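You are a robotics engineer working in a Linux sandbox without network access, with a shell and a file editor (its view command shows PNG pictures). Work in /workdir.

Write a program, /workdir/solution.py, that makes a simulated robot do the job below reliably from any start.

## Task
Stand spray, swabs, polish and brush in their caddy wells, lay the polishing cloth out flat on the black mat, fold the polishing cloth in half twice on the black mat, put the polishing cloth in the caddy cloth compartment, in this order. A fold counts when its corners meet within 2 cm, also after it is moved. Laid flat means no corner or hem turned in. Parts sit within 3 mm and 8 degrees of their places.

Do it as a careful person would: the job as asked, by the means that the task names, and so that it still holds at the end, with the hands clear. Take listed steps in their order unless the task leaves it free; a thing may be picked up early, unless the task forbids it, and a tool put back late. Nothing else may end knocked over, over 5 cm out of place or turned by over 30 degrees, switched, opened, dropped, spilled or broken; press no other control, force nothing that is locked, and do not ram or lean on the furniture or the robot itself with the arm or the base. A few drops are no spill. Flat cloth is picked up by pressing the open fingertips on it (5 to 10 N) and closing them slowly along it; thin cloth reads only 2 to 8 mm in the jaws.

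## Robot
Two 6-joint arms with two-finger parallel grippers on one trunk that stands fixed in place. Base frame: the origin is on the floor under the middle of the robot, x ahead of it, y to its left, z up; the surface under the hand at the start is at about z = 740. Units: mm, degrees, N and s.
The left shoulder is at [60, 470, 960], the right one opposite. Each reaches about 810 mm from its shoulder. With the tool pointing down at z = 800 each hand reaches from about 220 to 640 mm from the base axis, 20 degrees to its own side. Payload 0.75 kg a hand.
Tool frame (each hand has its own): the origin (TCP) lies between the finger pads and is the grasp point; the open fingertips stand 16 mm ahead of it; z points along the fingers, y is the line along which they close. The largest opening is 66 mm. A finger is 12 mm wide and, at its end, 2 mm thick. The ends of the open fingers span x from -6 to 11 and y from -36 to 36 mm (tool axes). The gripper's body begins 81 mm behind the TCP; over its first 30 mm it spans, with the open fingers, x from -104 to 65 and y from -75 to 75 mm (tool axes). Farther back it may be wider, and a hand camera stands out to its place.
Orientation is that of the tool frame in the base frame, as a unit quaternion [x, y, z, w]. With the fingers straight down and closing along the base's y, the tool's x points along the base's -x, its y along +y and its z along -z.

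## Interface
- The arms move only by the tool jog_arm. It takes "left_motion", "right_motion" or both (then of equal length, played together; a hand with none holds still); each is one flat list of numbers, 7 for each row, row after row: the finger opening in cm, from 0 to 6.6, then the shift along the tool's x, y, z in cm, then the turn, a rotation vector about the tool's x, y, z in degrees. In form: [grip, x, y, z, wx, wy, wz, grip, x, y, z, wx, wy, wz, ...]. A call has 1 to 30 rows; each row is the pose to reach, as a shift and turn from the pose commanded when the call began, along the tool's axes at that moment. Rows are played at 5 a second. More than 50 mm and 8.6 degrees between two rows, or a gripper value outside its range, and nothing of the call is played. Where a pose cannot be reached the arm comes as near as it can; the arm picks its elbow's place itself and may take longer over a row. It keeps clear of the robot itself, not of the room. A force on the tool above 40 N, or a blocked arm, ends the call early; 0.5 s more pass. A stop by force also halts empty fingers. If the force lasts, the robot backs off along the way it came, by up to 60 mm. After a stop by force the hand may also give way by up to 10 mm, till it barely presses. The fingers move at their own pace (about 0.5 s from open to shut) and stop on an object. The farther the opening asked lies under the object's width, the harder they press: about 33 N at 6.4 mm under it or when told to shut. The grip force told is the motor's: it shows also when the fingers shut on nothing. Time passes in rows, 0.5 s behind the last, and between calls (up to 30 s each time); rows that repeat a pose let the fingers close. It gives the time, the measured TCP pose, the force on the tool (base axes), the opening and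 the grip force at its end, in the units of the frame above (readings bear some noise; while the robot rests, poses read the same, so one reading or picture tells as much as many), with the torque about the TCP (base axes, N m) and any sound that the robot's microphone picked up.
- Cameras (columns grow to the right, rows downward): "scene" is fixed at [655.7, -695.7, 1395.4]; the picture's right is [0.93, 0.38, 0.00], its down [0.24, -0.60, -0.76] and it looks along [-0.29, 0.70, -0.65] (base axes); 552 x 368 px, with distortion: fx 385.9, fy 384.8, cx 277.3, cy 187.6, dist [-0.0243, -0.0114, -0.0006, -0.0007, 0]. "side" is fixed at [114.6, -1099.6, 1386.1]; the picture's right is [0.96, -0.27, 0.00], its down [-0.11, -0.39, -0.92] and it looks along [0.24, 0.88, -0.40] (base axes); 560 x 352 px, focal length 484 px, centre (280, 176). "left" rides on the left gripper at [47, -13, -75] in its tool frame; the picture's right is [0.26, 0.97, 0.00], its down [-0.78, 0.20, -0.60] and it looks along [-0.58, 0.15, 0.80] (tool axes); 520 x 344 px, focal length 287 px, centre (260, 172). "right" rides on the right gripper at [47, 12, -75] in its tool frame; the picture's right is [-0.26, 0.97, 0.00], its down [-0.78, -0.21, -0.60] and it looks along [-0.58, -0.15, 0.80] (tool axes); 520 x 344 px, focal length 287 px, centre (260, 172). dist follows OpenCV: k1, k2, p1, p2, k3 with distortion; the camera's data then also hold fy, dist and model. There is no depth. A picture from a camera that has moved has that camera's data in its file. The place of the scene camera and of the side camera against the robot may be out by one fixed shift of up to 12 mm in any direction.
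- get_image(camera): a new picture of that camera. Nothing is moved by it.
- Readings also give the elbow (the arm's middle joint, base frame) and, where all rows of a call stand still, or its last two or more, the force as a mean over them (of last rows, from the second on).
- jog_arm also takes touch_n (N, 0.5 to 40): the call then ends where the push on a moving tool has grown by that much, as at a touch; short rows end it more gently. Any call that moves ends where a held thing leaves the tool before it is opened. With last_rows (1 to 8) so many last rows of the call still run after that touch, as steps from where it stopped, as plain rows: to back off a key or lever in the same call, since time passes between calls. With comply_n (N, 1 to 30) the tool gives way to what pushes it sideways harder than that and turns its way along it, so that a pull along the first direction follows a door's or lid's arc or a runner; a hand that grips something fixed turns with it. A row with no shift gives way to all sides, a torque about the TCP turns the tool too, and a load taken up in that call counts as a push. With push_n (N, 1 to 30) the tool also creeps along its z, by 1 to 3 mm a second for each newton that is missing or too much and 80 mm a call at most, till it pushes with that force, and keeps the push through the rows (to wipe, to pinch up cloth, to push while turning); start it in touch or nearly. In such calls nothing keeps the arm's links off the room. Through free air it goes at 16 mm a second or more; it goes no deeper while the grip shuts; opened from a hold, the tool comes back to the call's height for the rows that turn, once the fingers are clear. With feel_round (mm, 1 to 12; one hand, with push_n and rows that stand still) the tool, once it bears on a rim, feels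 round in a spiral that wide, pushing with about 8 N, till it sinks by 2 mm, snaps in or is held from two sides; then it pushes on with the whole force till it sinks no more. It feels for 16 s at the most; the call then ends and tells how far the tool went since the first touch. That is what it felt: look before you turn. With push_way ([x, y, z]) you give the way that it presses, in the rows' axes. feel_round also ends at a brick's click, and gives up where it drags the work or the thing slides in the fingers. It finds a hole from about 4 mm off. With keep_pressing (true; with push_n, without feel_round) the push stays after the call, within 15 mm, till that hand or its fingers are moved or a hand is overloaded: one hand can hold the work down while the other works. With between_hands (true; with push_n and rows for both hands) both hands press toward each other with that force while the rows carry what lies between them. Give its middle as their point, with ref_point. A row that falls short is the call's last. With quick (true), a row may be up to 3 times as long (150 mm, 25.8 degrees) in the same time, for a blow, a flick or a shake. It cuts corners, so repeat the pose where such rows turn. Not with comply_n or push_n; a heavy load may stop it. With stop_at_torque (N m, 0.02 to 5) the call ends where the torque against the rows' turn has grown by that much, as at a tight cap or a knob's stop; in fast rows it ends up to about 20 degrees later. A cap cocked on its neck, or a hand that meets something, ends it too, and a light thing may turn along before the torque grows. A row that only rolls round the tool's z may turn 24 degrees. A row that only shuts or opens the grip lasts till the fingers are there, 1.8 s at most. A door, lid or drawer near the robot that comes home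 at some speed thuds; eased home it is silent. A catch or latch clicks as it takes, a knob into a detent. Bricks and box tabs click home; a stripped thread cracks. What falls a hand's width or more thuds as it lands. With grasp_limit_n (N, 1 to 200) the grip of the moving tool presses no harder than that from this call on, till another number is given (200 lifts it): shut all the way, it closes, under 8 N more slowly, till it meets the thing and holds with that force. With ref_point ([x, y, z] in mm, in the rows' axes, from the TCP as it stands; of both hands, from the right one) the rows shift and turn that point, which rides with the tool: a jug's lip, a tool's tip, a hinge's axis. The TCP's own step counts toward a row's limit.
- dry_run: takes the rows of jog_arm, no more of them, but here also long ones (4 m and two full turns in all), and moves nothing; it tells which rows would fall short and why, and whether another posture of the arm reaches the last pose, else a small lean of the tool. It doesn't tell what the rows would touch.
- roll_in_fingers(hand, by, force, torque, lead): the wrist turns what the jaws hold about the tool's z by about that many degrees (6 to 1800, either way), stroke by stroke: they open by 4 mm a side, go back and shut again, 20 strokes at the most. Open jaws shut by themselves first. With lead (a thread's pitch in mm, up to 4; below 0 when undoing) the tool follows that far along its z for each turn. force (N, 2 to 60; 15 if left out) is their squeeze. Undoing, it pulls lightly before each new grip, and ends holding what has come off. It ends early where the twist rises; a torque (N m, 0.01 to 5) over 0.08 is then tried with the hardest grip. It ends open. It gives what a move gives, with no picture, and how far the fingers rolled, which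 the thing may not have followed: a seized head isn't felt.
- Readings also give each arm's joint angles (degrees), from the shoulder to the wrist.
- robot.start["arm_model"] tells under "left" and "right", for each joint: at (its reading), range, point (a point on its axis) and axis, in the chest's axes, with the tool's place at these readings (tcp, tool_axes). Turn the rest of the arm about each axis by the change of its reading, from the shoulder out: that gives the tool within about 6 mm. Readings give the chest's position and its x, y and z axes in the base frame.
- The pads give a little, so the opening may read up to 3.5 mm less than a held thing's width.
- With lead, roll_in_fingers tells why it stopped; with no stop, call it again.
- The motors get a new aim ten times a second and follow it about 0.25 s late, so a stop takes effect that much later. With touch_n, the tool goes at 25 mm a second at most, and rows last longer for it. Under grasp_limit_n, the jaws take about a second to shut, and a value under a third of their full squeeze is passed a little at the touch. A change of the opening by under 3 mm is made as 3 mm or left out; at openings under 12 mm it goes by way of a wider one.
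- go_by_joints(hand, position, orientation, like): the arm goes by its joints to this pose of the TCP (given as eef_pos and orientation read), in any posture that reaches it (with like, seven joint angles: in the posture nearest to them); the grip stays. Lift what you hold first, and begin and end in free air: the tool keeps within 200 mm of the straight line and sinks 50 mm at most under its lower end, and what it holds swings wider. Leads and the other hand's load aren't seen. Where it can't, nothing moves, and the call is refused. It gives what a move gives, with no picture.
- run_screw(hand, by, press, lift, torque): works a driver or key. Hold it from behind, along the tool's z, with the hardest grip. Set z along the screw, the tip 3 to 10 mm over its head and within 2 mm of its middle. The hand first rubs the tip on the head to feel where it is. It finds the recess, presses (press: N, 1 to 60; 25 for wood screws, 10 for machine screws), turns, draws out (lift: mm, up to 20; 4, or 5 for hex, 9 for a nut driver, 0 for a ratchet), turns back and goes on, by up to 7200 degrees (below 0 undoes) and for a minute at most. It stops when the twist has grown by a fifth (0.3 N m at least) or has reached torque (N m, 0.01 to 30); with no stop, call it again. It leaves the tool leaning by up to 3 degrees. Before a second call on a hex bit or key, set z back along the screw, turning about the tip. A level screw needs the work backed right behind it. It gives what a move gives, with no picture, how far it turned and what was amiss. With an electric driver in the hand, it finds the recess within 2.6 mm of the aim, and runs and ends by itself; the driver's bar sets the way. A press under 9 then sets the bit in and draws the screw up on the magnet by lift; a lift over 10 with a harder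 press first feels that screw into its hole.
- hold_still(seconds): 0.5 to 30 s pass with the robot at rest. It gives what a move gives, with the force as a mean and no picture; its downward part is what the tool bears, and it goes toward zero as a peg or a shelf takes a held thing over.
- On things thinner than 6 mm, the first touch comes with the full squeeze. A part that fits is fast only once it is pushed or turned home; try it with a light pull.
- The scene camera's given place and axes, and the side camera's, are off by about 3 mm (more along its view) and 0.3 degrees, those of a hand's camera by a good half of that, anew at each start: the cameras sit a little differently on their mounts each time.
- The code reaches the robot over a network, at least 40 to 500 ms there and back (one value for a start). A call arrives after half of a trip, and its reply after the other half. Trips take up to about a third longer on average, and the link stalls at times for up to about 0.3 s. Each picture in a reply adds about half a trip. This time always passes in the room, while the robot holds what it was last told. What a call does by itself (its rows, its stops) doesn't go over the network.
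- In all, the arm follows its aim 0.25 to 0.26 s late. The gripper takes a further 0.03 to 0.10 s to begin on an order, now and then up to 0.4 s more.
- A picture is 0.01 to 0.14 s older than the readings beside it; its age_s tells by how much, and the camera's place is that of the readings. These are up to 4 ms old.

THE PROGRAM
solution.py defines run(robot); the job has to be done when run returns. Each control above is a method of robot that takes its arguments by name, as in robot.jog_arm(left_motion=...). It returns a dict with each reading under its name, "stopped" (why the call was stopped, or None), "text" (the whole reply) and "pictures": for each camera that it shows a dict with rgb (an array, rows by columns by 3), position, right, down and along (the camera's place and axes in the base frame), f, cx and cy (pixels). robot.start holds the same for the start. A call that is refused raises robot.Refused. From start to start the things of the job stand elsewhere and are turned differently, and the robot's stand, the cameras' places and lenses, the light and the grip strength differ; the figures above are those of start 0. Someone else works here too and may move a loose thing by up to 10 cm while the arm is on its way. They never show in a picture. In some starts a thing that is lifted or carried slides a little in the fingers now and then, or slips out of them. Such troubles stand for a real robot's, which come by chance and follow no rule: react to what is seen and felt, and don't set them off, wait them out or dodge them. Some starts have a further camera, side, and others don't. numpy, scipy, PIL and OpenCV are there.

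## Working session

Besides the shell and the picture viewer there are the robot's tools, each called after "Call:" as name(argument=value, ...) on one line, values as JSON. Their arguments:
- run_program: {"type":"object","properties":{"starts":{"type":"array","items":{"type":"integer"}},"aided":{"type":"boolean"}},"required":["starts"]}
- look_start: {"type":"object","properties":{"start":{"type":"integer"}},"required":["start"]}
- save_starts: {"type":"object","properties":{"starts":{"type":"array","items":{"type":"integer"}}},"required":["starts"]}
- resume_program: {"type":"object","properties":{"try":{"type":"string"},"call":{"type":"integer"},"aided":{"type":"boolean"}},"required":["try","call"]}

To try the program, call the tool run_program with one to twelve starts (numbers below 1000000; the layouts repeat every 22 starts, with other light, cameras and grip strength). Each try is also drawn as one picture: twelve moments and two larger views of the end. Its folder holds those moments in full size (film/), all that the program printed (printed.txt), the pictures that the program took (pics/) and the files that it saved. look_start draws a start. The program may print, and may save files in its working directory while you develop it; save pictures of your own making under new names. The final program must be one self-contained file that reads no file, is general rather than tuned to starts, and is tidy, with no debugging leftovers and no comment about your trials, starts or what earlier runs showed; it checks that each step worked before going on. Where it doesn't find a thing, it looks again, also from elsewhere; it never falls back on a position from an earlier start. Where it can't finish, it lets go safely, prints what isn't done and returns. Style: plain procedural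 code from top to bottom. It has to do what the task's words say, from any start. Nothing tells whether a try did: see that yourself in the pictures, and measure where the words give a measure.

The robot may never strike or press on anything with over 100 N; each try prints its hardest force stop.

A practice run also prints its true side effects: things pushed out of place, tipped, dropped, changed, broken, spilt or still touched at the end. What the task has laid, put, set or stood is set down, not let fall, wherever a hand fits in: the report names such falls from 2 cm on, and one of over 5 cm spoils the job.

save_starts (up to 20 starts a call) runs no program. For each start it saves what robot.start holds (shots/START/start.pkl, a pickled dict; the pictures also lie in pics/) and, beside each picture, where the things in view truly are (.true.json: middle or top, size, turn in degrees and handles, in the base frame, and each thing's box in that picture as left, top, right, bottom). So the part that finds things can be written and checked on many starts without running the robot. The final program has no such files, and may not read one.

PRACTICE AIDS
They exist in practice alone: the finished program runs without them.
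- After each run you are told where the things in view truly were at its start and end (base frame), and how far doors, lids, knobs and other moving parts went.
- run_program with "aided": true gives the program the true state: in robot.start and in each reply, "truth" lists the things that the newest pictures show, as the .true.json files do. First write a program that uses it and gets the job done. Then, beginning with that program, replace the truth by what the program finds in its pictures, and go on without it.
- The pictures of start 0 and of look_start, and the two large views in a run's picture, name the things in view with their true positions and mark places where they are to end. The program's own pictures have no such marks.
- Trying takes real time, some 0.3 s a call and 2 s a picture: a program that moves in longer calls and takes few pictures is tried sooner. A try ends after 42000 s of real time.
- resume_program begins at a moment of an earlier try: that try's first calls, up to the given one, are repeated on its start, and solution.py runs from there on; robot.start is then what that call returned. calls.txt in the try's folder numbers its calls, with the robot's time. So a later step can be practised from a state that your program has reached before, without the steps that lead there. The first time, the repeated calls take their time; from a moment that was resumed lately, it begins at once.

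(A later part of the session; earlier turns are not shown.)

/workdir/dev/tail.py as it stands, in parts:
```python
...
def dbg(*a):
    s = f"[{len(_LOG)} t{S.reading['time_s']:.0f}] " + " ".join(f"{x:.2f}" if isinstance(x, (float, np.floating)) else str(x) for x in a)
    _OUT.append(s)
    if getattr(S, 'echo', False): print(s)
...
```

View /workdir/view/a.png

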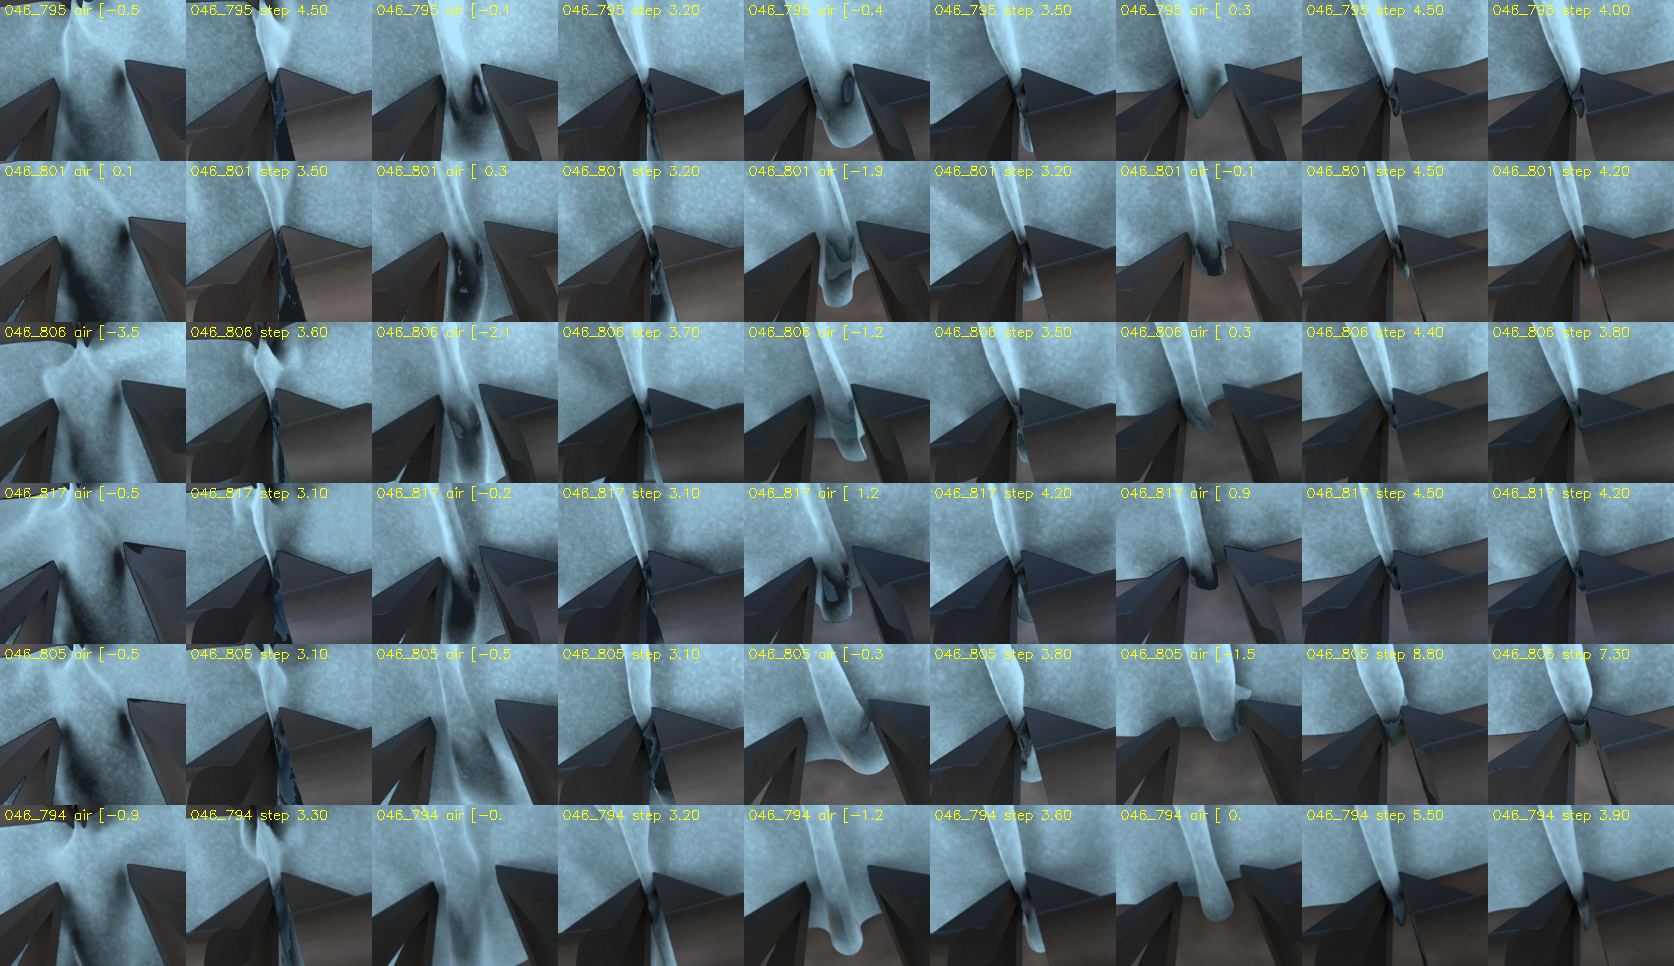

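```bash
cd /workdir && sed -n '/^def walk_ridge/,/^def stroke/p' src/c_hands.py && sed -n 330,604p src/a_core.py
```

```text
def walk_ridge(stations):
    """The right hand closes on a ridge at each of these grips in turn; tells whether it ends up holding two layers.

    A thicker reading shows that a layer has buckled beside the ridge.
    """
    p, axes = tip_pose(stations[0], RIDGE + HOP + 2)
    go("right", p - 26 * axes[:, 2], axes, 80, 40.0)
    for index, grip in enumerate(stations):
        height, lift = V["h"][index], V["lifts"][index]
        right, last = {"right": tip_pose(grip, height)}, grip is stations[-1]
        go("right", *tip_pose(grip, height + (V["hop"] if index else HOP + 2)), 60 if V["hop"] > 8 or not index else 35)
        lower(right)
        settle(right)
        dbg("air", pose("right")[0] - right["right"][0], snap("right") and "", mism())
        work_fingers(right, 3.0, 0)
        dbg("step", grip_width("right"), snap("right") and "", mism())
        if last:
            work_fingers(right, 14.0, 0)
            work_fingers(right, 0.0, 0)
            dbg("step", grip_width("right"), snap("right") and "", mism())
            if 2.7 < grip_width("right") < 7:
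                return True
        if lift:
            rise(right, lift)
        work_fingers(right, V["open"], 0)
        if V["hop"] > lift + 4:
            rise(right, V["hop"])
    return False


def pinch_both_layers(cloth, grips):
    """The left hand lifts a spine into a ridge, and the right hand carries this on, pinch by pinch, to the open edge.

    So both layers bend at the same place. Returns None if both hands hold, else the kind of failure.
    """
    goals = hover(cloth, grips, 35.0, 170)
    if not goals:
        return "miss"
    seen = {hand: shifted(grips, (goals[hand][0] - tip_pose(grips[hand])[0])[:2])[hand] for hand in HANDS}
    way = at(unit(seen["right"][0] - seen["left"][0]), 0)
    raised, stations = plan_ridge(*seen.values())
    aside = aim("right")[0] + 25 * way + 10 * UP, aim("right")[1]
    go("right", *aside)
    if not pinch_spine(goals["left"], -way):
        return "miss"
    go("left", *raised, 40)
    settle({"left": raised}, 2.5, 2)
    dbg("TRY tip", int(np.degrees(np.arccos(-raised[1][2, 2]))), [int(norm(xy - seen["left"][0])) for xy, _, _ in stations], mism())
    if walk_ridge(stations):
        return None
    move({"right": [(aim("right")[0] + 24 * UP + 8 * way, aim("right")[1]), aside]}, 60)
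    put_back({"left": goals["left"]}, 50.0)
    return "slip"


def stroke(cloth, grips, shifts):

def project(view, points, camera=None):
    p, axes = camera or (view.p, view.axes)
    local = (points - p) @ axes
    depth = np.maximum(local[..., 2], 1.0)
    x, y = local[..., 0] / depth, local[..., 1] / depth
    k1, k2, p1, p2, k3 = view.dist
    r = np.minimum(x * x + y * y, 1.5)
    radial = 1 + r * (k1 + r * (k2 + r * k3))
    return np.stack([x * radial + 2 * p1 * x * y + p2 * (r + 2 * x * x),
                     y * radial + p1 * (r + 2 * y * y) + 2 * p2 * x * y], -1) * view.f + view.centre


def sample(image, pixels, order=1):
    return map_coordinates(image, [pixels[..., 1], pixels[..., 0]], order=order, mode="constant")


def table_grid(centre, half, step):
    xs, ys = (np.arange(c - h, c + h + step / 2, step) for c, h in zip(centre, half))
    return np.stack(np.meshgrid(xs, ys, indexing="ij"), -1)


def view_pose(hand, target, distance, yaw=None, row=0.0):
    """The steepest reachable pose whose camera sees the target from this distance.

    row turns the line of sight from the picture's middle towards its top (radians).
    """
    place, along = HAND_CAMERA[hand]
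    sight = place + distance * unit(along + row * np.array([0.78, 1.3 * -along[1], 0.6]))
    yaw = outward(hand, target) if yaw is None else yaw
    for lean in np.radians(np.arange(-24, 40, 4)):
        axes = leaning(hand, target, yaw, lean)
        if reachable(hand, target - axes @ sight, axes):
            return target - axes @ sight, axes
    return None


# ---------------------------------------------------------------- mat, caddy and self-calibration

def outline(half, step):
    """Points on a rectangle's sides, with their outward normals."""
    points, normals = [], []
    for normal in np.array([[1.0, 0], [-1, 0], [0, 1], [0, -1]]):
        length = half @ np.abs(normal[::-1])
        for s in np.linspace(6 - length, length - 6, int(2 * length / step)):
            points.append(normal * half + s * normal[::-1])
            normals.append(normal)
    return np.array(points), np.array(normals)


def landmarks(view):
    """Edge points of mat, caddy and wells: rows of x, y, normal, z and kind (0 mat, 1 caddy, 2 well)."""
    points, normals = outline(MAT_HALF + 0.3, 10)
    rows = [np.c_[points, normals, np.full(len(points), TABLE), np.zeros(len(points))]]
    points, normals = outline(CADDY_HALF - 0.4, 7)
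    wall_seen = ((to_frame(frame("caddy"), view.p) - points) * normals).sum(1) > 0
    rows.append(np.c_[points, normals, np.where(wall_seen, TABLE, CADDY_TOP), np.ones(len(points))])
    normals = direction(np.arange(24) * np.pi / 12).T
    for name, (x, y, radius) in WELLS.items():
        if name not in S.filled:
            rows.append(np.c_[[x, y] + radius * normals, normals, np.full(24, CADDY_TOP), np.full(24, 2)])
    return np.vstack(rows if S.caddy_known else rows[:1])


def landmark_points(marks, x, shift=0.0):
    xy = marks[:, :2] + shift
    return at(np.where(marks[:, 5:] == 0, from_frame(x[SLOT["mat"]], xy), from_frame(x[SLOT["caddy"]], xy)),
              marks[:, 4])


def landmark_pixels(view, marks, x, camera):
    """The landmarks' pixels and their outward normals in the picture."""
    pixels = project(view, landmark_points(marks, x), camera)
    along = project(view, landmark_points(marks, x, marks[:, [3, 2]] * [-1, 1]), camera) - pixels
    return pixels, unit(along[:, ::-1] * [-1, 1])


def strongest_step(profiles, allowed, offsets, least):
    """Sub-pixel place of the best rising step in each profile (sampled at half pixels)."""
    rise = np.where(allowed, profiles[:, 8:-4] - profiles[:, 4:-8], 0)
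    offsets = offsets[6:-6]
    peak = (rise >= np.roll(rise, 1, 1)) & (rise >= np.roll(rise, -1, 1))
    score = peak * np.minimum(rise, 3 * least + 0.2 * rise) * (1 - 0.5 * (offsets / offsets[-1]) ** 2)
    best = score[:, 1:-1].argmax(1) + 1
    rows = np.arange(len(rise))
    a, b, c = rise[rows, best - 1], rise[rows, best], rise[rows, best + 1]
    found = (score[rows, best] > least) & (a > 0) & (c > 0)
    return found, offsets[best] + 0.5 * np.clip((a - c) / (2 * (a - 2 * b + c) - 1e-6), -0.5, 0.5)


def measure_landmarks(view, marks, x, camera, span):
    """Searches across each edge; returns which could be seen, which were found, and where."""
    pixels, normals = landmark_pixels(view, marks, x, camera)
    offsets = np.arange(-span - 3, span + 3.1, 0.5)
    lines = pixels[:, None] + normals[:, None] * offsets[:, None]
    kind = marks[:, 5:]
    red, light = sample(view.rgb[..., 0], lines), sample(view.light, lines)
    profiles = np.where(kind == 0, red, np.where(kind == 1, red - sample(view.rgb[..., 2], lines), 2 * light))
    free, grey = sample(view.free, lines) > 0.99, sample(view.colourful, lines) < 0.35
    outside = np.where(kind == 2, grey[:, 12:] & (light[:, 12:] < 190), sample(view.warm, lines)[:, 10:-2] > 0.15)
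    found, shift = strongest_step(profiles, free[:, :-12] & free[:, 12:] & grey[:, :-12] & outside, offsets, 15)
    return free.all(1), found, pixels + normals * shift[:, None], normals


def jacobian(function, x, steps):
    base = function(x)
    return base, np.array([(function(x + step) - base) / step.sum() for step in np.diag(steps)]).T


def robust_fit(residual, x, prior, covariance, noise, outlier, rounds=3):
    """Gauss-Newton fit with a Gaussian prior; returns the estimate and its covariance."""
    information = np.linalg.inv(covariance)
    steps = 0.01 * np.sqrt(np.diag(covariance))
    for _ in range(rounds):
        r, slope = jacobian(residual, x, steps)
        weighted = slope.T / (1 + (r / outlier) ** 2) / noise ** 2
        hessian = weighted @ slope + information
        x = x - np.linalg.solve(hessian, weighted @ r + information @ (x - prior))
    return x, np.linalg.inv(hessian)


def coarse_turn(view, marks):
    """The turn of a hand camera that best lays the landmarks on the picture's edges."""
    pixels, normals = landmark_pixels(view, marks, S.x, None)
    near = (np.abs(pixels - view.centre) < view.centre + 60).all(1) & (marks[:, 5] < 2)
    points, normals = landmark_points(marks, S.x)[near][::2], normals[near][::2]
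    pivot = forward(view.name, view.q)[0]
    steps = np.radians(np.arange(-9, 9.1, 1.0))
    turns = np.stack(np.meshgrid(steps, steps, steps), -1).reshape(-1, 3)
    pixels = project(view, (points - pivot) @ rot(turns) + pivot)
    colour = cv2.GaussianBlur(np.clip(view.warm, 0.1, 0.4) / 0.3, (0, 0), 2)
    grey = cv2.GaussianBlur((view.colourful < 0.3).astype(np.float32), (0, 0), 2)
    inner, outer = pixels - 3 * normals, pixels + 3 * normals
    fit = (sample(colour, outer, 0) - sample(colour, inner, 0)) * sample(grey, inner, 0) - 0.1
    score = (fit * sample(view.free, inner, 0) * sample(view.free, outer, 0)).sum(1) - 10 * norm(turns)
    turn = rot(turns[score.argmax()])
    return pivot + turn @ (view.p - pivot), turn @ view.axes


def calibrate(view):
    """Refines the state and the view's pose from the edges in it; notes which share of them fits."""
    marks = landmarks(view)
    size = len(S.x)
    prior = np.r_[S.x, np.zeros(6)]
    covariance = np.diag(np.r_[np.zeros(size), np.full(6, JOINT_PLAY ** 2)])
    covariance[:size, :size] = S.covariance
    camera, spans = (view.p, view.axes), (7, 4, 2.5)
    if view.name not in S.calibrated:
        camera, spans = coarse_turn(view, marks) if view.name in HANDS else camera, (12, 7, 4, 2.5)
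    x = prior
    for span in spans:
        seen, found, pixels, normals = measure_landmarks(view, marks, x, camera, span)

        def residual(v):
            predicted = project(view, landmark_points(marks[found], v), camera_pose(view, v, v[size:]))
            return ((predicted - pixels[found]) * normals[found]).sum(1)

        if span == 12:
            x, _ = robust_fit(residual, x, prior, covariance, 4.0, 100.0, 2)
        x, fitted = robust_fit(residual, x, prior, covariance, span / 3, span / 5)
        camera = camera_pose(view, x, x[size:])
    good = found.copy()
    good[found] = np.abs(residual(x)) < 1.0
    view.hits = [int((good & (marks[:, 5] == kind)).sum()) for kind in range(3)]
    view.expected = [int((seen & (marks[:, 5] == kind)).sum()) for kind in range(3)]
    view.surprise = (x - prior) @ np.linalg.solve(covariance, x - prior)
    view.fits = good.sum() >= max(15, 0.3 * seen.sum()) and view.surprise < 60
    if not view.fits and sum(view.expected) > 20: dbg("cal", view.name, view.hits, view.expected, view.surprise, view.fits)
    if view.fits:
        S.x, S.covariance = x[:size], fitted[:size, :size]
        view.p, view.axes = camera
        S.calibrated.add(view.name)
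        if not S.caddy_known:
            balance_white(view)
    return view


def balance_white(view):
    """Takes the mat's grey as the camera's neutral colour."""
    pixels = project(view, at(from_frame(frame("mat"), table_grid((0, 0), MAT_HALF - 15, 10)), TABLE))
    pixels = pixels[(sample(view.free, pixels) > 0.99) & (sample(view.colourful, pixels) < 0.35)]
    if len(pixels) > 50:
        grey = np.array([np.median(sample(view.rgb[..., k], pixels)) for k in range(3)])
        S.balance[view.name] = S.balance[view.name] * grey.mean() / grey


def snap(name):
    return make_view(name, S.robot.get_image(camera=name)["pictures"][name])


def look(name):
    return calibrate(snap(name))


def search_body(views, body):
    """Finds the mat or the caddy as a grey rectangle in coloured surroundings; returns pose and score."""
    step = 4.0
    grid = table_grid((500, 50), (480, 640), step)
    half, z = (MAT_HALF, TABLE) if body == "mat" else (CADDY_HALF, CADDY_TOP - 10)
    total = sum(sample(view.free * np.clip((view.colourful - 0.3) / 0.1, -1, 1), project(view, at(grid, z)))
                for view in views)
    colour = np.clip(total, -1, 1).astype(np.float32)
    offsets = table_grid((0, 0), [step * int(norm(half) / step + 8)] * 2, step)
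    best = (-np.inf, None)
    for yaw in np.radians(np.arange(-30, 31, 2)):
        beyond = (np.abs(to_frame(np.array([0, 0, yaw]), offsets)) - half).max(-1)
        kernel = 1.0 * ((beyond > 0) & (beyond < 16)) - 1.0 * ((beyond < 0) & (beyond > -16)) - 0.05 * (beyond < 0)
        score = cv2.filter2D(colour, -1, (kernel / np.abs(kernel).sum()).astype(np.float32),
                             borderType=cv2.BORDER_CONSTANT)
        i, j = np.unravel_index(score.argmax(), score.shape)
        if score[i, j] > best[0]:
            best = (score[i, j], np.r_[grid[i, j], yaw])
    return best[1], best[0]


def loosen(body, place, yaw):
    """Widens the uncertainty of a body that may have moved."""
    S.covariance[SLOT[body], SLOT[body]] += np.diag(np.array([place, place, yaw]) ** 2)


def snap_at(hand, target, distance, yaw=None, row=0.0):
    """Takes a hand's camera to where it sees the target, or a place nearer to its shoulder."""
    inward = at(unit(SHOULDER[hand][:2] - target[:2]), 0)
    for shift in (0, 40, -40, 80, -80, 120, 160, 200, 260):
        goal = view_pose(hand, target + shift * inward, distance, yaw, row)
        if goal:
            travel(hand, *goal, clear=TABLE + 170)
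            break
    return snap(hand)


def find_mat():
    """Finds the mat, and calibrates the cameras on its corners."""
    views = [snap("scene")]
    for _ in range(2):
        S.x[SLOT["mat"]] = search_body(views, "mat")[0]
        if calibrate(views[0]).fits:
            break
        views = [snap("scene")] + [snap_at(hand, at((450, SHOULDER[hand][1] / 5), TABLE), 420) for hand in HANDS]
        park(*HANDS)
    for hand in HANDS:
        side = np.sign(SHOULDER[hand][1])
        for xy, distance, turn in (((-170, 150), 330, 0.0), ((130, 150), 400, 0.5), ((-170, 150), 260, -0.7)):
            target = at(from_frame(frame("mat"), np.multiply(xy, [1, side])), TABLE)
            calibrate(snap_at(hand, target, distance, outward(hand, target) + side * turn))
        park(hand)
        if hand not in S.calibrated:
            raise Unfinished("the black mat was not found")


def find_caddy():
    """Finds the caddy beside the mat from three places above it."""
    S.caddy_known = False
    for distance in (380, 440):
        views = [snap_at("left", at(from_frame(frame("mat"), xy), TABLE), distance, row=row)
                 for xy, row in (((-60, 260), 0.1), ((60, 350), 0.25), ((-40, 430), 0.1))]
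        S.x[SLOT["caddy"]], score = search_body(views, "caddy")
        S.covariance[SLOT["caddy"]] = S.covariance[:, SLOT["caddy"]] = 0
        loosen("caddy", 8, 0.04)
        S.caddy_known = True
        dbg("caddy", frame("caddy"), score, truth("disc") and truth("disc")["centre"])
        if sum(calibrate(view).hits[1] for view in views) > 50:
            return
        S.caddy_known = False
    raise Unfinished("the caddy was not found")


def begin(robot):
    S.robot, S.reading = robot, robot.start
    S.x, S.covariance = np.zeros(len(STATE_SIGMA)), np.diag(STATE_SIGMA ** 2)
    S.command = {hand: pose(hand) for hand in HANDS}
    S.opening = {hand: OPEN for hand in HANDS}
    S.balance = {name: np.ones(3) for name in (*HANDS, "scene")}
    S.lit = dict.fromkeys(HANDS, 0)
    S.calibrated, S.filled, S.bottles, S.caddy_known = set(), set(), {}, False
```

```bash
cd /workdir && cat src/b_bottles.py
```

```text
# ---------------------------------------------------------------- finding the bottles

# body and cap: radius, lowest and highest point of the cylinder; hold: height of the grasp point
BOTTLES = {
    "spray": SimpleNamespace(body=(16.0, 3, 73), cap=(6.0, 92, 102), colours=("white", "blue"), hold=64),
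    "swabs": SimpleNamespace(body=(13.0, 3, 70), cap=(13.5, 72, 82), colours=("green", "white"), hold=62),
    "polish": SimpleNamespace(body=(12.0, 3, 55), cap=(7.5, 63, 74), colours=("yellow", "black"), hold=52),
    "brush": SimpleNamespace(body=(8.8, 3, 55), cap=(7.7, 66, 80), colours=("red", "black"), hold=52),
}
# the mix of red, green and blue in which each colour stands out from table, mat and caddy
INK = {"white": (0, 0, 1), "blue": (-1, 0, 1), "green": (-1, 1, 0), "yellow": (0, 1, -1), "red": (1, -1, 0),
       "black": (0, -1, 0)}


def colour_map(view, colour):
    """How much each pixel has this colour, from 0 to 1."""
    r, g, b = np.moveaxis(view.rgb / view.light[..., None], -1, 0)
    if colour == "blue":
        return ramp(b - g, 0.22, 0.38) * ramp(b - r, 0.35, 0.55)
    if colour == "green":
        return ramp(g - np.maximum(r, b), 0.25, 0.5)
    if colour == "yellow":
        return ramp(g - b, 0.44, 0.62) * ramp(-np.abs(r - g - 0.3), -0.4, -0.28)
    if colour == "red":
        return ramp(r - g, 0.42, 0.7) * ramp(b - g, -0.5, -0.38)
    if colour == "black":
        return ramp(-view.light, -160, -125) * ramp(-view.colourful, -0.5, -0.33)
    return ramp(view.light, 125, 160) * ramp(-view.colourful, -0.38, -0.25)


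def bottle_evidence(view, name, feet, axis):
    """For each foot: how well the picture shows this bottle there, and how much of it is in sight."""
    bottle = BOTTLES[name]
    body, cap = (colour_map(view, colour) for colour in bottle.colours)
    if name == "spray":
        body = np.maximum(body, cap)
    height = (view.p - feet) @ axis
    towards = view.p - feet - height[:, None] * axis
    distance, towards = norm(towards), unit(towards)
    side = np.cross(axis, towards)

    def share(image, places, hiding):
        h, t, s = np.array(places, float).T[..., None]
        pixels = project(view, feet + h[..., None] * axis + t[..., None] * towards + s[..., None] * side)
        seen = sample(view.free, pixels, 0)
        for radius, low, top in hiding:
            for level in np.linspace(low, top, 4):
                way = (level - h) / (height - h)
                seen = seen * ((way < 0) | (np.hypot(t + way * (distance - t), s * (1 - way)) > radius + 1))
        return (sample(image, pixels) * seen).sum(0) / np.maximum(seen.sum(0), 1), seen.mean(0)

    radius, _, top = bottle.body
    heights = np.linspace(18, top - 4, 6)
    inner, seen = share(body, [(h, t * radius, s * radius) for h in heights
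                               for t, s in ((0.7, -0.6), (0.9, 0), (0.7, 0.6))], [bottle.cap])
    outer, _ = share(body, [(h, 0, s * (radius + 5)) for h in heights for s in (-1, 1)]
                     + [(0, radius + 6, 0), (0, radius + 12, 0)], [bottle.body, bottle.cap])
    radius, _, top = bottle.cap
    crown, cap_seen = share(cap, [(top - 2, *(radius * 0.6 * direction(a))) for a in range(6)], [])
    return np.sqrt(np.maximum(inner - outer, 0) * (0.05 + 0.95 * crown)), seen * cap_seen


def search_bottle(views, name, centre=(450, 150), half=(290, 470), lying=False):
    """The best score, foot and axis for a bottle standing or lying in an area of the table."""
    radius, _, top = BOTTLES[name].body
    middles = at(table_grid(centre, half, 3.0).reshape(-1, 2), TABLE + (radius if lying else top / 2))
    coloured = sum(sample(colour_map(view, colour), project(view, middles), 0) for view in views
                   for colour in BOTTLES[name].colours if colour != "black")
    x, y = to_frame(frame("mat"), middles).T
    middles = middles[(coloured > 0.4) & (x > -280) & (y < 560)]
    axes = at(direction(np.radians(np.arange(0, 360, 10))).T, 0) if lying else UP[None]
    best = (0.0, None, None)
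    for axis in axes if len(middles) else []:
        feet = middles - axis * top / 2
        fits, seen = np.moveaxis([bottle_evidence(view, name, feet, axis) for view in views], 1, 0)
        score = (fits * seen).sum(0) / (seen.sum(0) + 0.2)
        if score.max() > best[0]:
            best = (score.max(), feet[score.argmax()], axis)
    dbg("search", name, lying, *best)
    return best


def bottle_outline(name, foot, axis, eye):
    """Points on the silhouette of body and cap as seen from eye, the way along it and the way into it."""
    towards = eye - foot - ((eye - foot) @ axis) * axis
    distance, towards = norm(towards), unit(towards)
    side = np.cross(axis, towards)
    rows = []
    for (radius, low, top), end in ((BOTTLES[name].body, 1), (BOTTLES[name].cap, -1)):
        angle = np.arccos(min(radius / distance, 0.95))
        for sign in (-1, 1):
            radial = np.cos(angle) * towards + sign * np.sin(angle) * side
            rows += [(foot + h * axis + radius * radial, axis, -radial) for h in np.linspace(low + 2, top - 2, 10 + 5 * end)]
        for angle in np.linspace(-1.1, 1.1, 13):
            radial = end * (np.cos(angle) * towards + np.sin(angle) * side)
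            rim = foot + (1.5 if end > 0 else top - 0.3) * axis + (radius - 0.2) * radial
            rows.append((rim, np.cross(axis, radial), -radial))
    return np.moveaxis(np.array(rows), 1, 0)


def fit_bottle(view, name, foot, axis, shifts, turns, spans=(6, 4, 2.5)):
    """Fits a bottle's silhouette. The rows of shifts and turns span one sigma of its freedom.

    The turns are about the grasp point. Returns foot, axis and the share of the outline that fits.
    """
    freedom = np.array([np.r_[v, 0, 0, 0] for v in shifts] + [np.r_[0, 0, 0, v] for v in turns])
    hold = BOTTLES[name].hold
    body, cap = (view.rgb @ INK[colour] for colour in BOTTLES[name].colours)

    def placed(v):
        change = v @ freedom
        turned = rot(change[3:]) @ axis
        return foot + change[:3] + hold * (axis - turned), turned

    x = np.zeros(len(freedom))
    for span in spans:
        points, tangents, inward = bottle_outline(name, *placed(x), view.p)
        pixels = project(view, points)
        normals = unit((project(view, points + tangents) - pixels)[:, ::-1] * [-1, 1])
        normals *= np.sign(((project(view, points + inward) - pixels) * normals).sum(1))[:, None]
        offsets = np.arange(-span - 3, span + 3.1, 0.5)
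        lines = pixels[:, None] + normals[:, None] * offsets[:, None]
        free = sample(view.free, lines) > 0.99
        profiles = np.r_[sample(body, lines[:43]), sample(cap, lines[43:])]
        found, shift = strongest_step(profiles, free[:, :-12] & free[:, 12:], offsets, 10)
        edges = pixels + normals * shift[:, None]

        def residual(v):
            return ((project(view, bottle_outline(name, *placed(v), view.p)[0]) - edges) * normals).sum(1)[found]

        x, _ = robust_fit(residual, x, np.zeros(len(x)), np.eye(len(x)), span / 2, span / 3)
    return (*placed(x), (np.abs(residual(x)) < 1.5).sum() / max(free[:, 6:-6].all(1).sum(), 20))


def sight_bottle(view, name, reach=130):
    """Updates a standing bottle's place from one picture; tells whether it was seen."""
    score, *found = search_bottle([view], name, S.bottles[name][0][:2], (reach, reach))
    if score > 0.4:
        foot, axis, quality = fit_bottle(view, name, *found, 3 * np.eye(3)[:2], [])
        dbg("sight", name, foot, quality, truth(TRUE[name]) and truth(TRUE[name])["centre"])
        S.bottles[name] = (foot, axis) if quality > 0.4 else found
    return score > 0.4


def survey():
    """Looks over the table until every bottle that is not in its well has been seen."""
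    names = [name for name in BOTTLES if name not in S.filled]
    views = []
    for x, yaw in ((320, 0.0), (450, -0.5), (290, -1.2), (580, None)):
        views += [calibrate(snap_at("left", at((x, y), TABLE + 30), 340, yaw, 0.36)) for y in range(420, -90, -100)]
        best = {name: search_bottle(views, name) for name in names}
        for name in names:
            if best[name][0] < 0.55:
                best[name] = max(best[name], search_bottle(views, name, lying=True), key=lambda option: option[0])
            S.bottles[name] = best[name][1:] if best[name][0] > 0.25 else None
        if min(option[0] for option in best.values()) > 0.5:
            return


# ---------------------------------------------------------------- standing the bottles in their wells

def well_rim(name):
    return at(from_frame(frame("caddy"), WELLS[name][:2]), CADDY_TOP)


def other_bottles(name):
    """Place, radius and top of every other bottle."""
    return [(place[0][:2], BOTTLES[other].body[0], place[0][2] + BOTTLES[other].cap[2] * place[1][2])
            for other, place in S.bottles.items() if other != name and place]


def grasp_axes(name, point):
    """The most upright reachable tool axes that keep the open fingers away from the other bottles."""
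    best = (-np.inf, None)
    for turn in np.radians(np.arange(-75, 76, 7.5)):
        for lean in np.radians(np.arange(0, 41, 4)):
            axes = tool_axes(outward("left", point) + turn, lean)
            if all(reachable("left", point + height * UP, axes) for height in (0, 50, 110)):
                room = 25.0
                for xy, radius, top in other_bottles(name):
                    x, y = np.abs(to_frame(np.r_[point[:2], outward("left", point) + turn], xy))
                    half_span = BOTTLES[name].body[0] + 16 + 0.45 * max(top + TIP - point[2], 0)
                    room = min(room, norm(np.maximum([x - 18, y - half_span], 0)) - radius)
                best = max(best, (room - 4 * abs(turn) - 60 * lean, axes), key=lambda option: option[0])
                break
    return best[1]


def creep(hand, goal, axes, step=4.0, free_above=0.0):
    """Goes straight down in short steps while working off the sideways error.

    Below the height free_above it ends where the hand no longer follows; tells whether it arrived.
    """
    height = pose(hand)[0][2]
    while height > goal[2] + 0.01:
        height = max(height - step, goal[2])
        free = pose(hand)[0][2] > free_above
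        lag = pose(hand)[0][2] - aim(hand)[0][2]
        rebase(hand, np.array([0.7, 0.7, 0.7 * free]), 0.3 * free)
        if go(hand, at(goal, height), axes, speed=5 * step + 5) or (not free and lag > 7):
            return False
    return abs(pose(hand)[0][2] - goal[2]) < 4


def pick_standing(name):
    """Takes a standing bottle; returns its foot and axis in the tool's frame, or None."""
    bottle = BOTTLES[name]
    opening = min(2 * bottle.body[0] + 26, OPEN)
    for _ in range(4):
        foot = S.bottles[name][0]
        point = foot + bottle.hold * UP
        axes = grasp_axes(name, point)
        if axes is None:
            return None
        above = max([TABLE + bottle.cap[2]] + [top for xy, _, top in other_bottles(name) if norm(xy - foot[:2]) < 110])
        back = -35 * direction(heading(-axes[:, 0]))
        travel("left", at(point[:2] + back, above + 45), axes, TABLE + 150, opening=OPEN)
        if not sight_bottle(look("left"), name):
            return None
        if norm(S.bottles[name][0] - foot) > 20:
            continue
        foot = S.bottles[name][0]
        go("left", at(foot, above + 30), axes, 120, opening)
        settle({"left": (at(foot, above + 30), axes)}, 2.5, 2)
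        if not sight_bottle(look("left"), name, 24) or norm(S.bottles[name][0] - foot) > 8:
            continue
        point = S.bottles[name][0] + bottle.hold * UP
        if go("left", point + 16 * UP, axes, 70):
            go("left", at(point, above + 45))
            continue
        creep("left", point, axes, 8)
        settle({"left": (point, axes)}, 1.8, 2)
        set_grip("left", 2 * bottle.body[0] + 6, 2)
        set_grip("left", 0, 4)
        p, axes = pose("left")
        dbg("grip", name, grip_width("left"), p - point, S.reading["left_finger_force"])
        if holding(name):
            in_tool = axes.T @ (S.bottles[name][0] - p)
            return in_tool - [0, (in_tool + bottle.hold * axes[2])[1], 0], axes[2]
        set_grip("left", opening)
        go("left", at(point, above + 45))
    return None


def holding(name):
    return -6 < grip_width("left") - 2 * BOTTLES[name].body[0] < 3


def carry_route(name, start, end):
    """A short way for a bottle's foot that stays low and clear of the other bottles."""
    best = (np.inf, None, None)
    for via in [(start + end) / 2] + list(table_grid((start + end) / 2, (150, 150), 30).reshape(-1, 2)):
        route = np.r_[np.linspace(start, via, 20), np.linspace(via, end, 20)]
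        height = CADDY_TOP + 32
        for xy, radius, top in other_bottles(name):
            if norm(route - xy).min() < min(radius + 44, norm(start - xy) - 1, norm(end - xy) - 1):
                height = max(height, top + 28)
        cost = norm(via - start) + norm(end - via) + 5 * height + 1000 * (not 220 < norm(via - SHOULDER["left"][:2]) < 570)
        best = min(best, (cost, via, height), key=lambda option: option[0])
    return best[1:]


def upright_axes(held, yaw):
    """Tool axes that hold the bottle upright, with the fingers closing across the heading yaw."""
    up = held[1]
    across = unit(np.array([0.0, 1.0, 0.0]) - up[1] * up)
    return rz(yaw) @ np.array([np.cross(across, up), across, up])


def measure_held(name, held):
    """Looks at the bottle in the hand and at the caddy; returns the bottle's foot and axis in the tool's frame."""
    view = look("left")
    p, axes = pose("left")
    fits = []
    for slide, swing in [(0, 0)] + [(slide, swing) for slide in (0, 7, 14, 21) for swing in (0, -0.15, 0.15)]:
        turn = ry(swing)
        fits.append(fit_bottle(view, name, p + axes @ turn @ (held[0] - slide * held[1]), axes @ turn @ held[1],
                               axes.T * [[3], [1.5], [3]], axes.T[:2] * [[0.015], [0.04]], (10, 6, 4, 2.5)))
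        if fits[0][2] > 0.7:
            break
    foot, axis, quality = max(fits, key=lambda fit: fit[2])
    dbg("held", name, axes.T @ (foot - p), axes.T @ axis * 57, quality, len(fits), view.hits, "off", foot - well_rim(name), truth(TRUE[name]))
    return (axes.T @ (foot - p), axes.T @ axis) if quality > 0.5 else held


def insert(name, held):
    """Carries the held bottle to its well and stands it in; tells whether it went home."""
    p, axes = pose("left")
    start = (p + axes @ held[0])[:2]
    via, height = carry_route(name, start, well_rim(name)[:2])
    yaw = frame("caddy")[2]
    first, last = aim("left")[1], upright_axes(held, yaw)
    middle = rot(rotvec(last @ first.T) / 2) @ first
    for xy, turned in ((start, first), (via, middle), (well_rim(name), last)):
        go("left", at(xy, height + 6) - turned @ held[0], turned, 130)
        if not holding(name):
            return False
        rebase("left", 0.5, 0.3)
    for _ in range(3):
        for gap in (30, 12, 3):
            axes = upright_axes(held, yaw)
            goal = well_rim(name) + gap * UP - axes @ held[0]
            if pose("left")[0][2] > goal[2] + 24:
                go("left", goal + 14 * UP, axes, 70)
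            creep("left", goal, axes, 6 if gap > 10 else 3, free_above=goal[2] - gap + 10)
            held = measure_held(name, held)
        goal = well_rim(name) - axes @ held[0]
        if not creep("left", goal - 14 * UP, axes, 3, free_above=goal[2] + 10):
            dbg("blocked", pose("left")[0] - goal, S.reading["left_wrist_force"])
            feel = {"feel_round": 4} if pose("left")[0][2] > goal[2] - 5 else {}
            play({"left": [(*aim("left"), 0)] * 8}, push_n=7, push_way=[float(v) for v in -axes[2]], **feel)
            rebase("left")
        dbg("sunk", pose("left")[0] - goal, S.reading["left_wrist_force"])
        loosen("caddy", 1.5, 0.01)
        if pose("left")[0][2] < goal[2] - 8 and norm((pose("left")[0] - goal)[:2]) < 7.5:
            creep("left", at(pose("left")[0], goal[2] - 30), axes, 4, free_above=np.inf)
            dbg("home", pose("left")[0] - goal, S.reading["left_wrist_force"], truth(TRUE[name]))
            return True
        go("left", goal + 30 * UP, axes, 70)
        held = measure_held(name, held)
        if not holding(name):
            return False
        if norm(held[1] - first.T @ UP) > 0.09:
            break
    stand_back(name, held, (start, via), height, heading(-first[:, 0]))
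    return False


def stand_back(name, held, route, height, yaw):
    """Stands the held bottle on the table where it came from."""
    axes = upright_axes(held, yaw)
    for xy in (well_rim(name), *route[::-1]):
        go("left", at(xy, height + 6) - axes @ held[0], axes, 130)
        rebase("left", 0.5, 0.3)
    goal = at(route[0], TABLE) - axes @ held[0]
    creep("left", goal - 8 * UP, axes, 4, free_above=goal[2] + 4)


def seated(name):
    """Looks whether the bottle stands on the floor of its well."""
    seat = at(well_rim(name), CADDY_FLOOR)
    view = calibrate(snap_at("left", seat + 40 * UP, 230, frame("caddy")[2] - 0.9, row=-0.15))
    foot, _, quality = fit_bottle(view, name, seat, UP, np.diag([0.7, 0.7, 5.0]), [])
    shown = bottle_evidence(view, name, seat[None], UP)[0][0]
    dbg("seated", name, foot - seat, quality, shown, truth(TRUE[name]), truth("disc") and truth("disc")["centre"])
    return quality > (0.33 if shown > 0.12 else 0.6) and foot[2] < seat[2] + 4


def stand_bottle(name):
    for _ in range(6):
        if not S.bottles.get(name):
            survey()
        held = S.bottles[name] and S.bottles[name][1][2] > 0.5 and pick_standing(name)
        home = held and insert(name, held)
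        rebase("left", np.array([0.7, 0.7, 0.5]))
        go("left", aim("left")[0], opening=2 * BOTTLES[name].body[0] + 22)
        go("left", at(aim("left")[0], TABLE + 170), speed=120)
        set_grip("left", OPEN, 2)
        if home and seated(name):
            S.filled.add(name)
            S.bottles[name] = (at(well_rim(name), CADDY_FLOOR), UP)
            return
        dbg("RETRY", name, held, home, truth(TRUE[name]))
        S.bottles[name] = None
    raise Unfinished(f"the {name} would not go into its well")
```

```bash
cd /workdir && cat > dev/irons.py <<'EOF'
import sys,re,numpy as np
R=[]
for d in sorted(sys.argv[1:]):
    prev=None; mid=None
    for l in open(d+'/dbg.txt').read().split('\n'):
        m=re.search(r' D(\d+),(\d+),(\d+),(\d+),(\d+),(\d+)',l)
        if not m: continue
        D=list(map(int,m.groups()))
        if '] ironed' in l: mid=D
        if '] SEE' in l:
            if 'SEE iron' in l: R.append((prev[5],prev[4],mid[5],mid[4],D[5],D[4],int(d.split('start')[-1])%22)); break
            prev=D
for r in sorted(R): print('D13 %d D02 %d | held %d %d | after %d %d | layout %d'%r)
EOF
python dev/irons.py runs/044_* runs/045_* runs/046_*
```

```text
D13 380 D02 416 | held 406 411 | after 395 405 | layout 19
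D13 394 D02 413 | held 419 416 | after 415 416 | layout 20
D13 394 D02 416 | held 416 416 | after 413 415 | layout 0
D13 397 D02 408 | held 421 414 | after 417 413 | layout 14
D13 400 D02 414 | held 425 413 | after 419 411 | layout 4
D13 400 D02 414 | held 425 415 | after 419 414 | layout 9
D13 401 D02 415 | held 425 415 | after 419 415 | layout 7
D13 401 D02 416 | held 432 411 | after 419 407 | layout 12
D13 402 D02 413 | held 424 414 | after 418 412 | layout 2
D13 402 D02 415 | held 425 415 | after 420 413 | layout 19
D13 402 D02 416 | held 428 413 | after 419 411 | layout 4
D13 402 D02 416 | held 430 412 | after 420 410 | layout 6
D13 403 D02 411 | held 427 412 | after 420 410 | layout 6
D13 403 D02 411 | held 429 411 | after 420 408 | layout 14
D13 403 D02 417 | held 427 413 | after 419 412 | layout 3
D13 404 D02 414 | held 431 410 | after 421 409 | layout 10
D13 404 D02 415 | held 431 410 | after 420 408 | layout 2
D13 404 D02 417 | held 425 416 | after 419 414 | layout 11
D13 404 D02 418 | held 427 416 | after 420 413 | layout 20
D13 404 D02 419 | held 430 412 | after 421 410 | layout 11
D13 405 D02 413 | held 427 413 | after 420 409 | layout 21
D13 405 D02 414 | held 431 410 | after 420 408 | layout 13
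D13 405 D02 418 | held 428 415 | after 421 412 | layout 13
D13 406 D02 414 | held 433 408 | after 420 407 | layout 3
D13 406 D02 417 | held 427 414 | after 422 412 | layout 21
D13 406 D02 418 | held 428 414 | after 419 412 | layout 8
D13 406 D02 418 | held 435 408 | after 421 405 | layout 3
D13 407 D02 410 | held 430 409 | after 421 406 | layout 19
D13 407 D02 417 | held 427 415 | after 421 414 | layout 9
D13 407 D02 418 | held 431 411 | after 421 408 | layout 5
D13 407 D02 419 | held 432 409 | after 420 408 | layout 20
D13 408 D02 414 | held 433 409 | after 422 406 | layout 6
D13 408 D02 417 | held 434 409 | after 421 407 | layout 5
```

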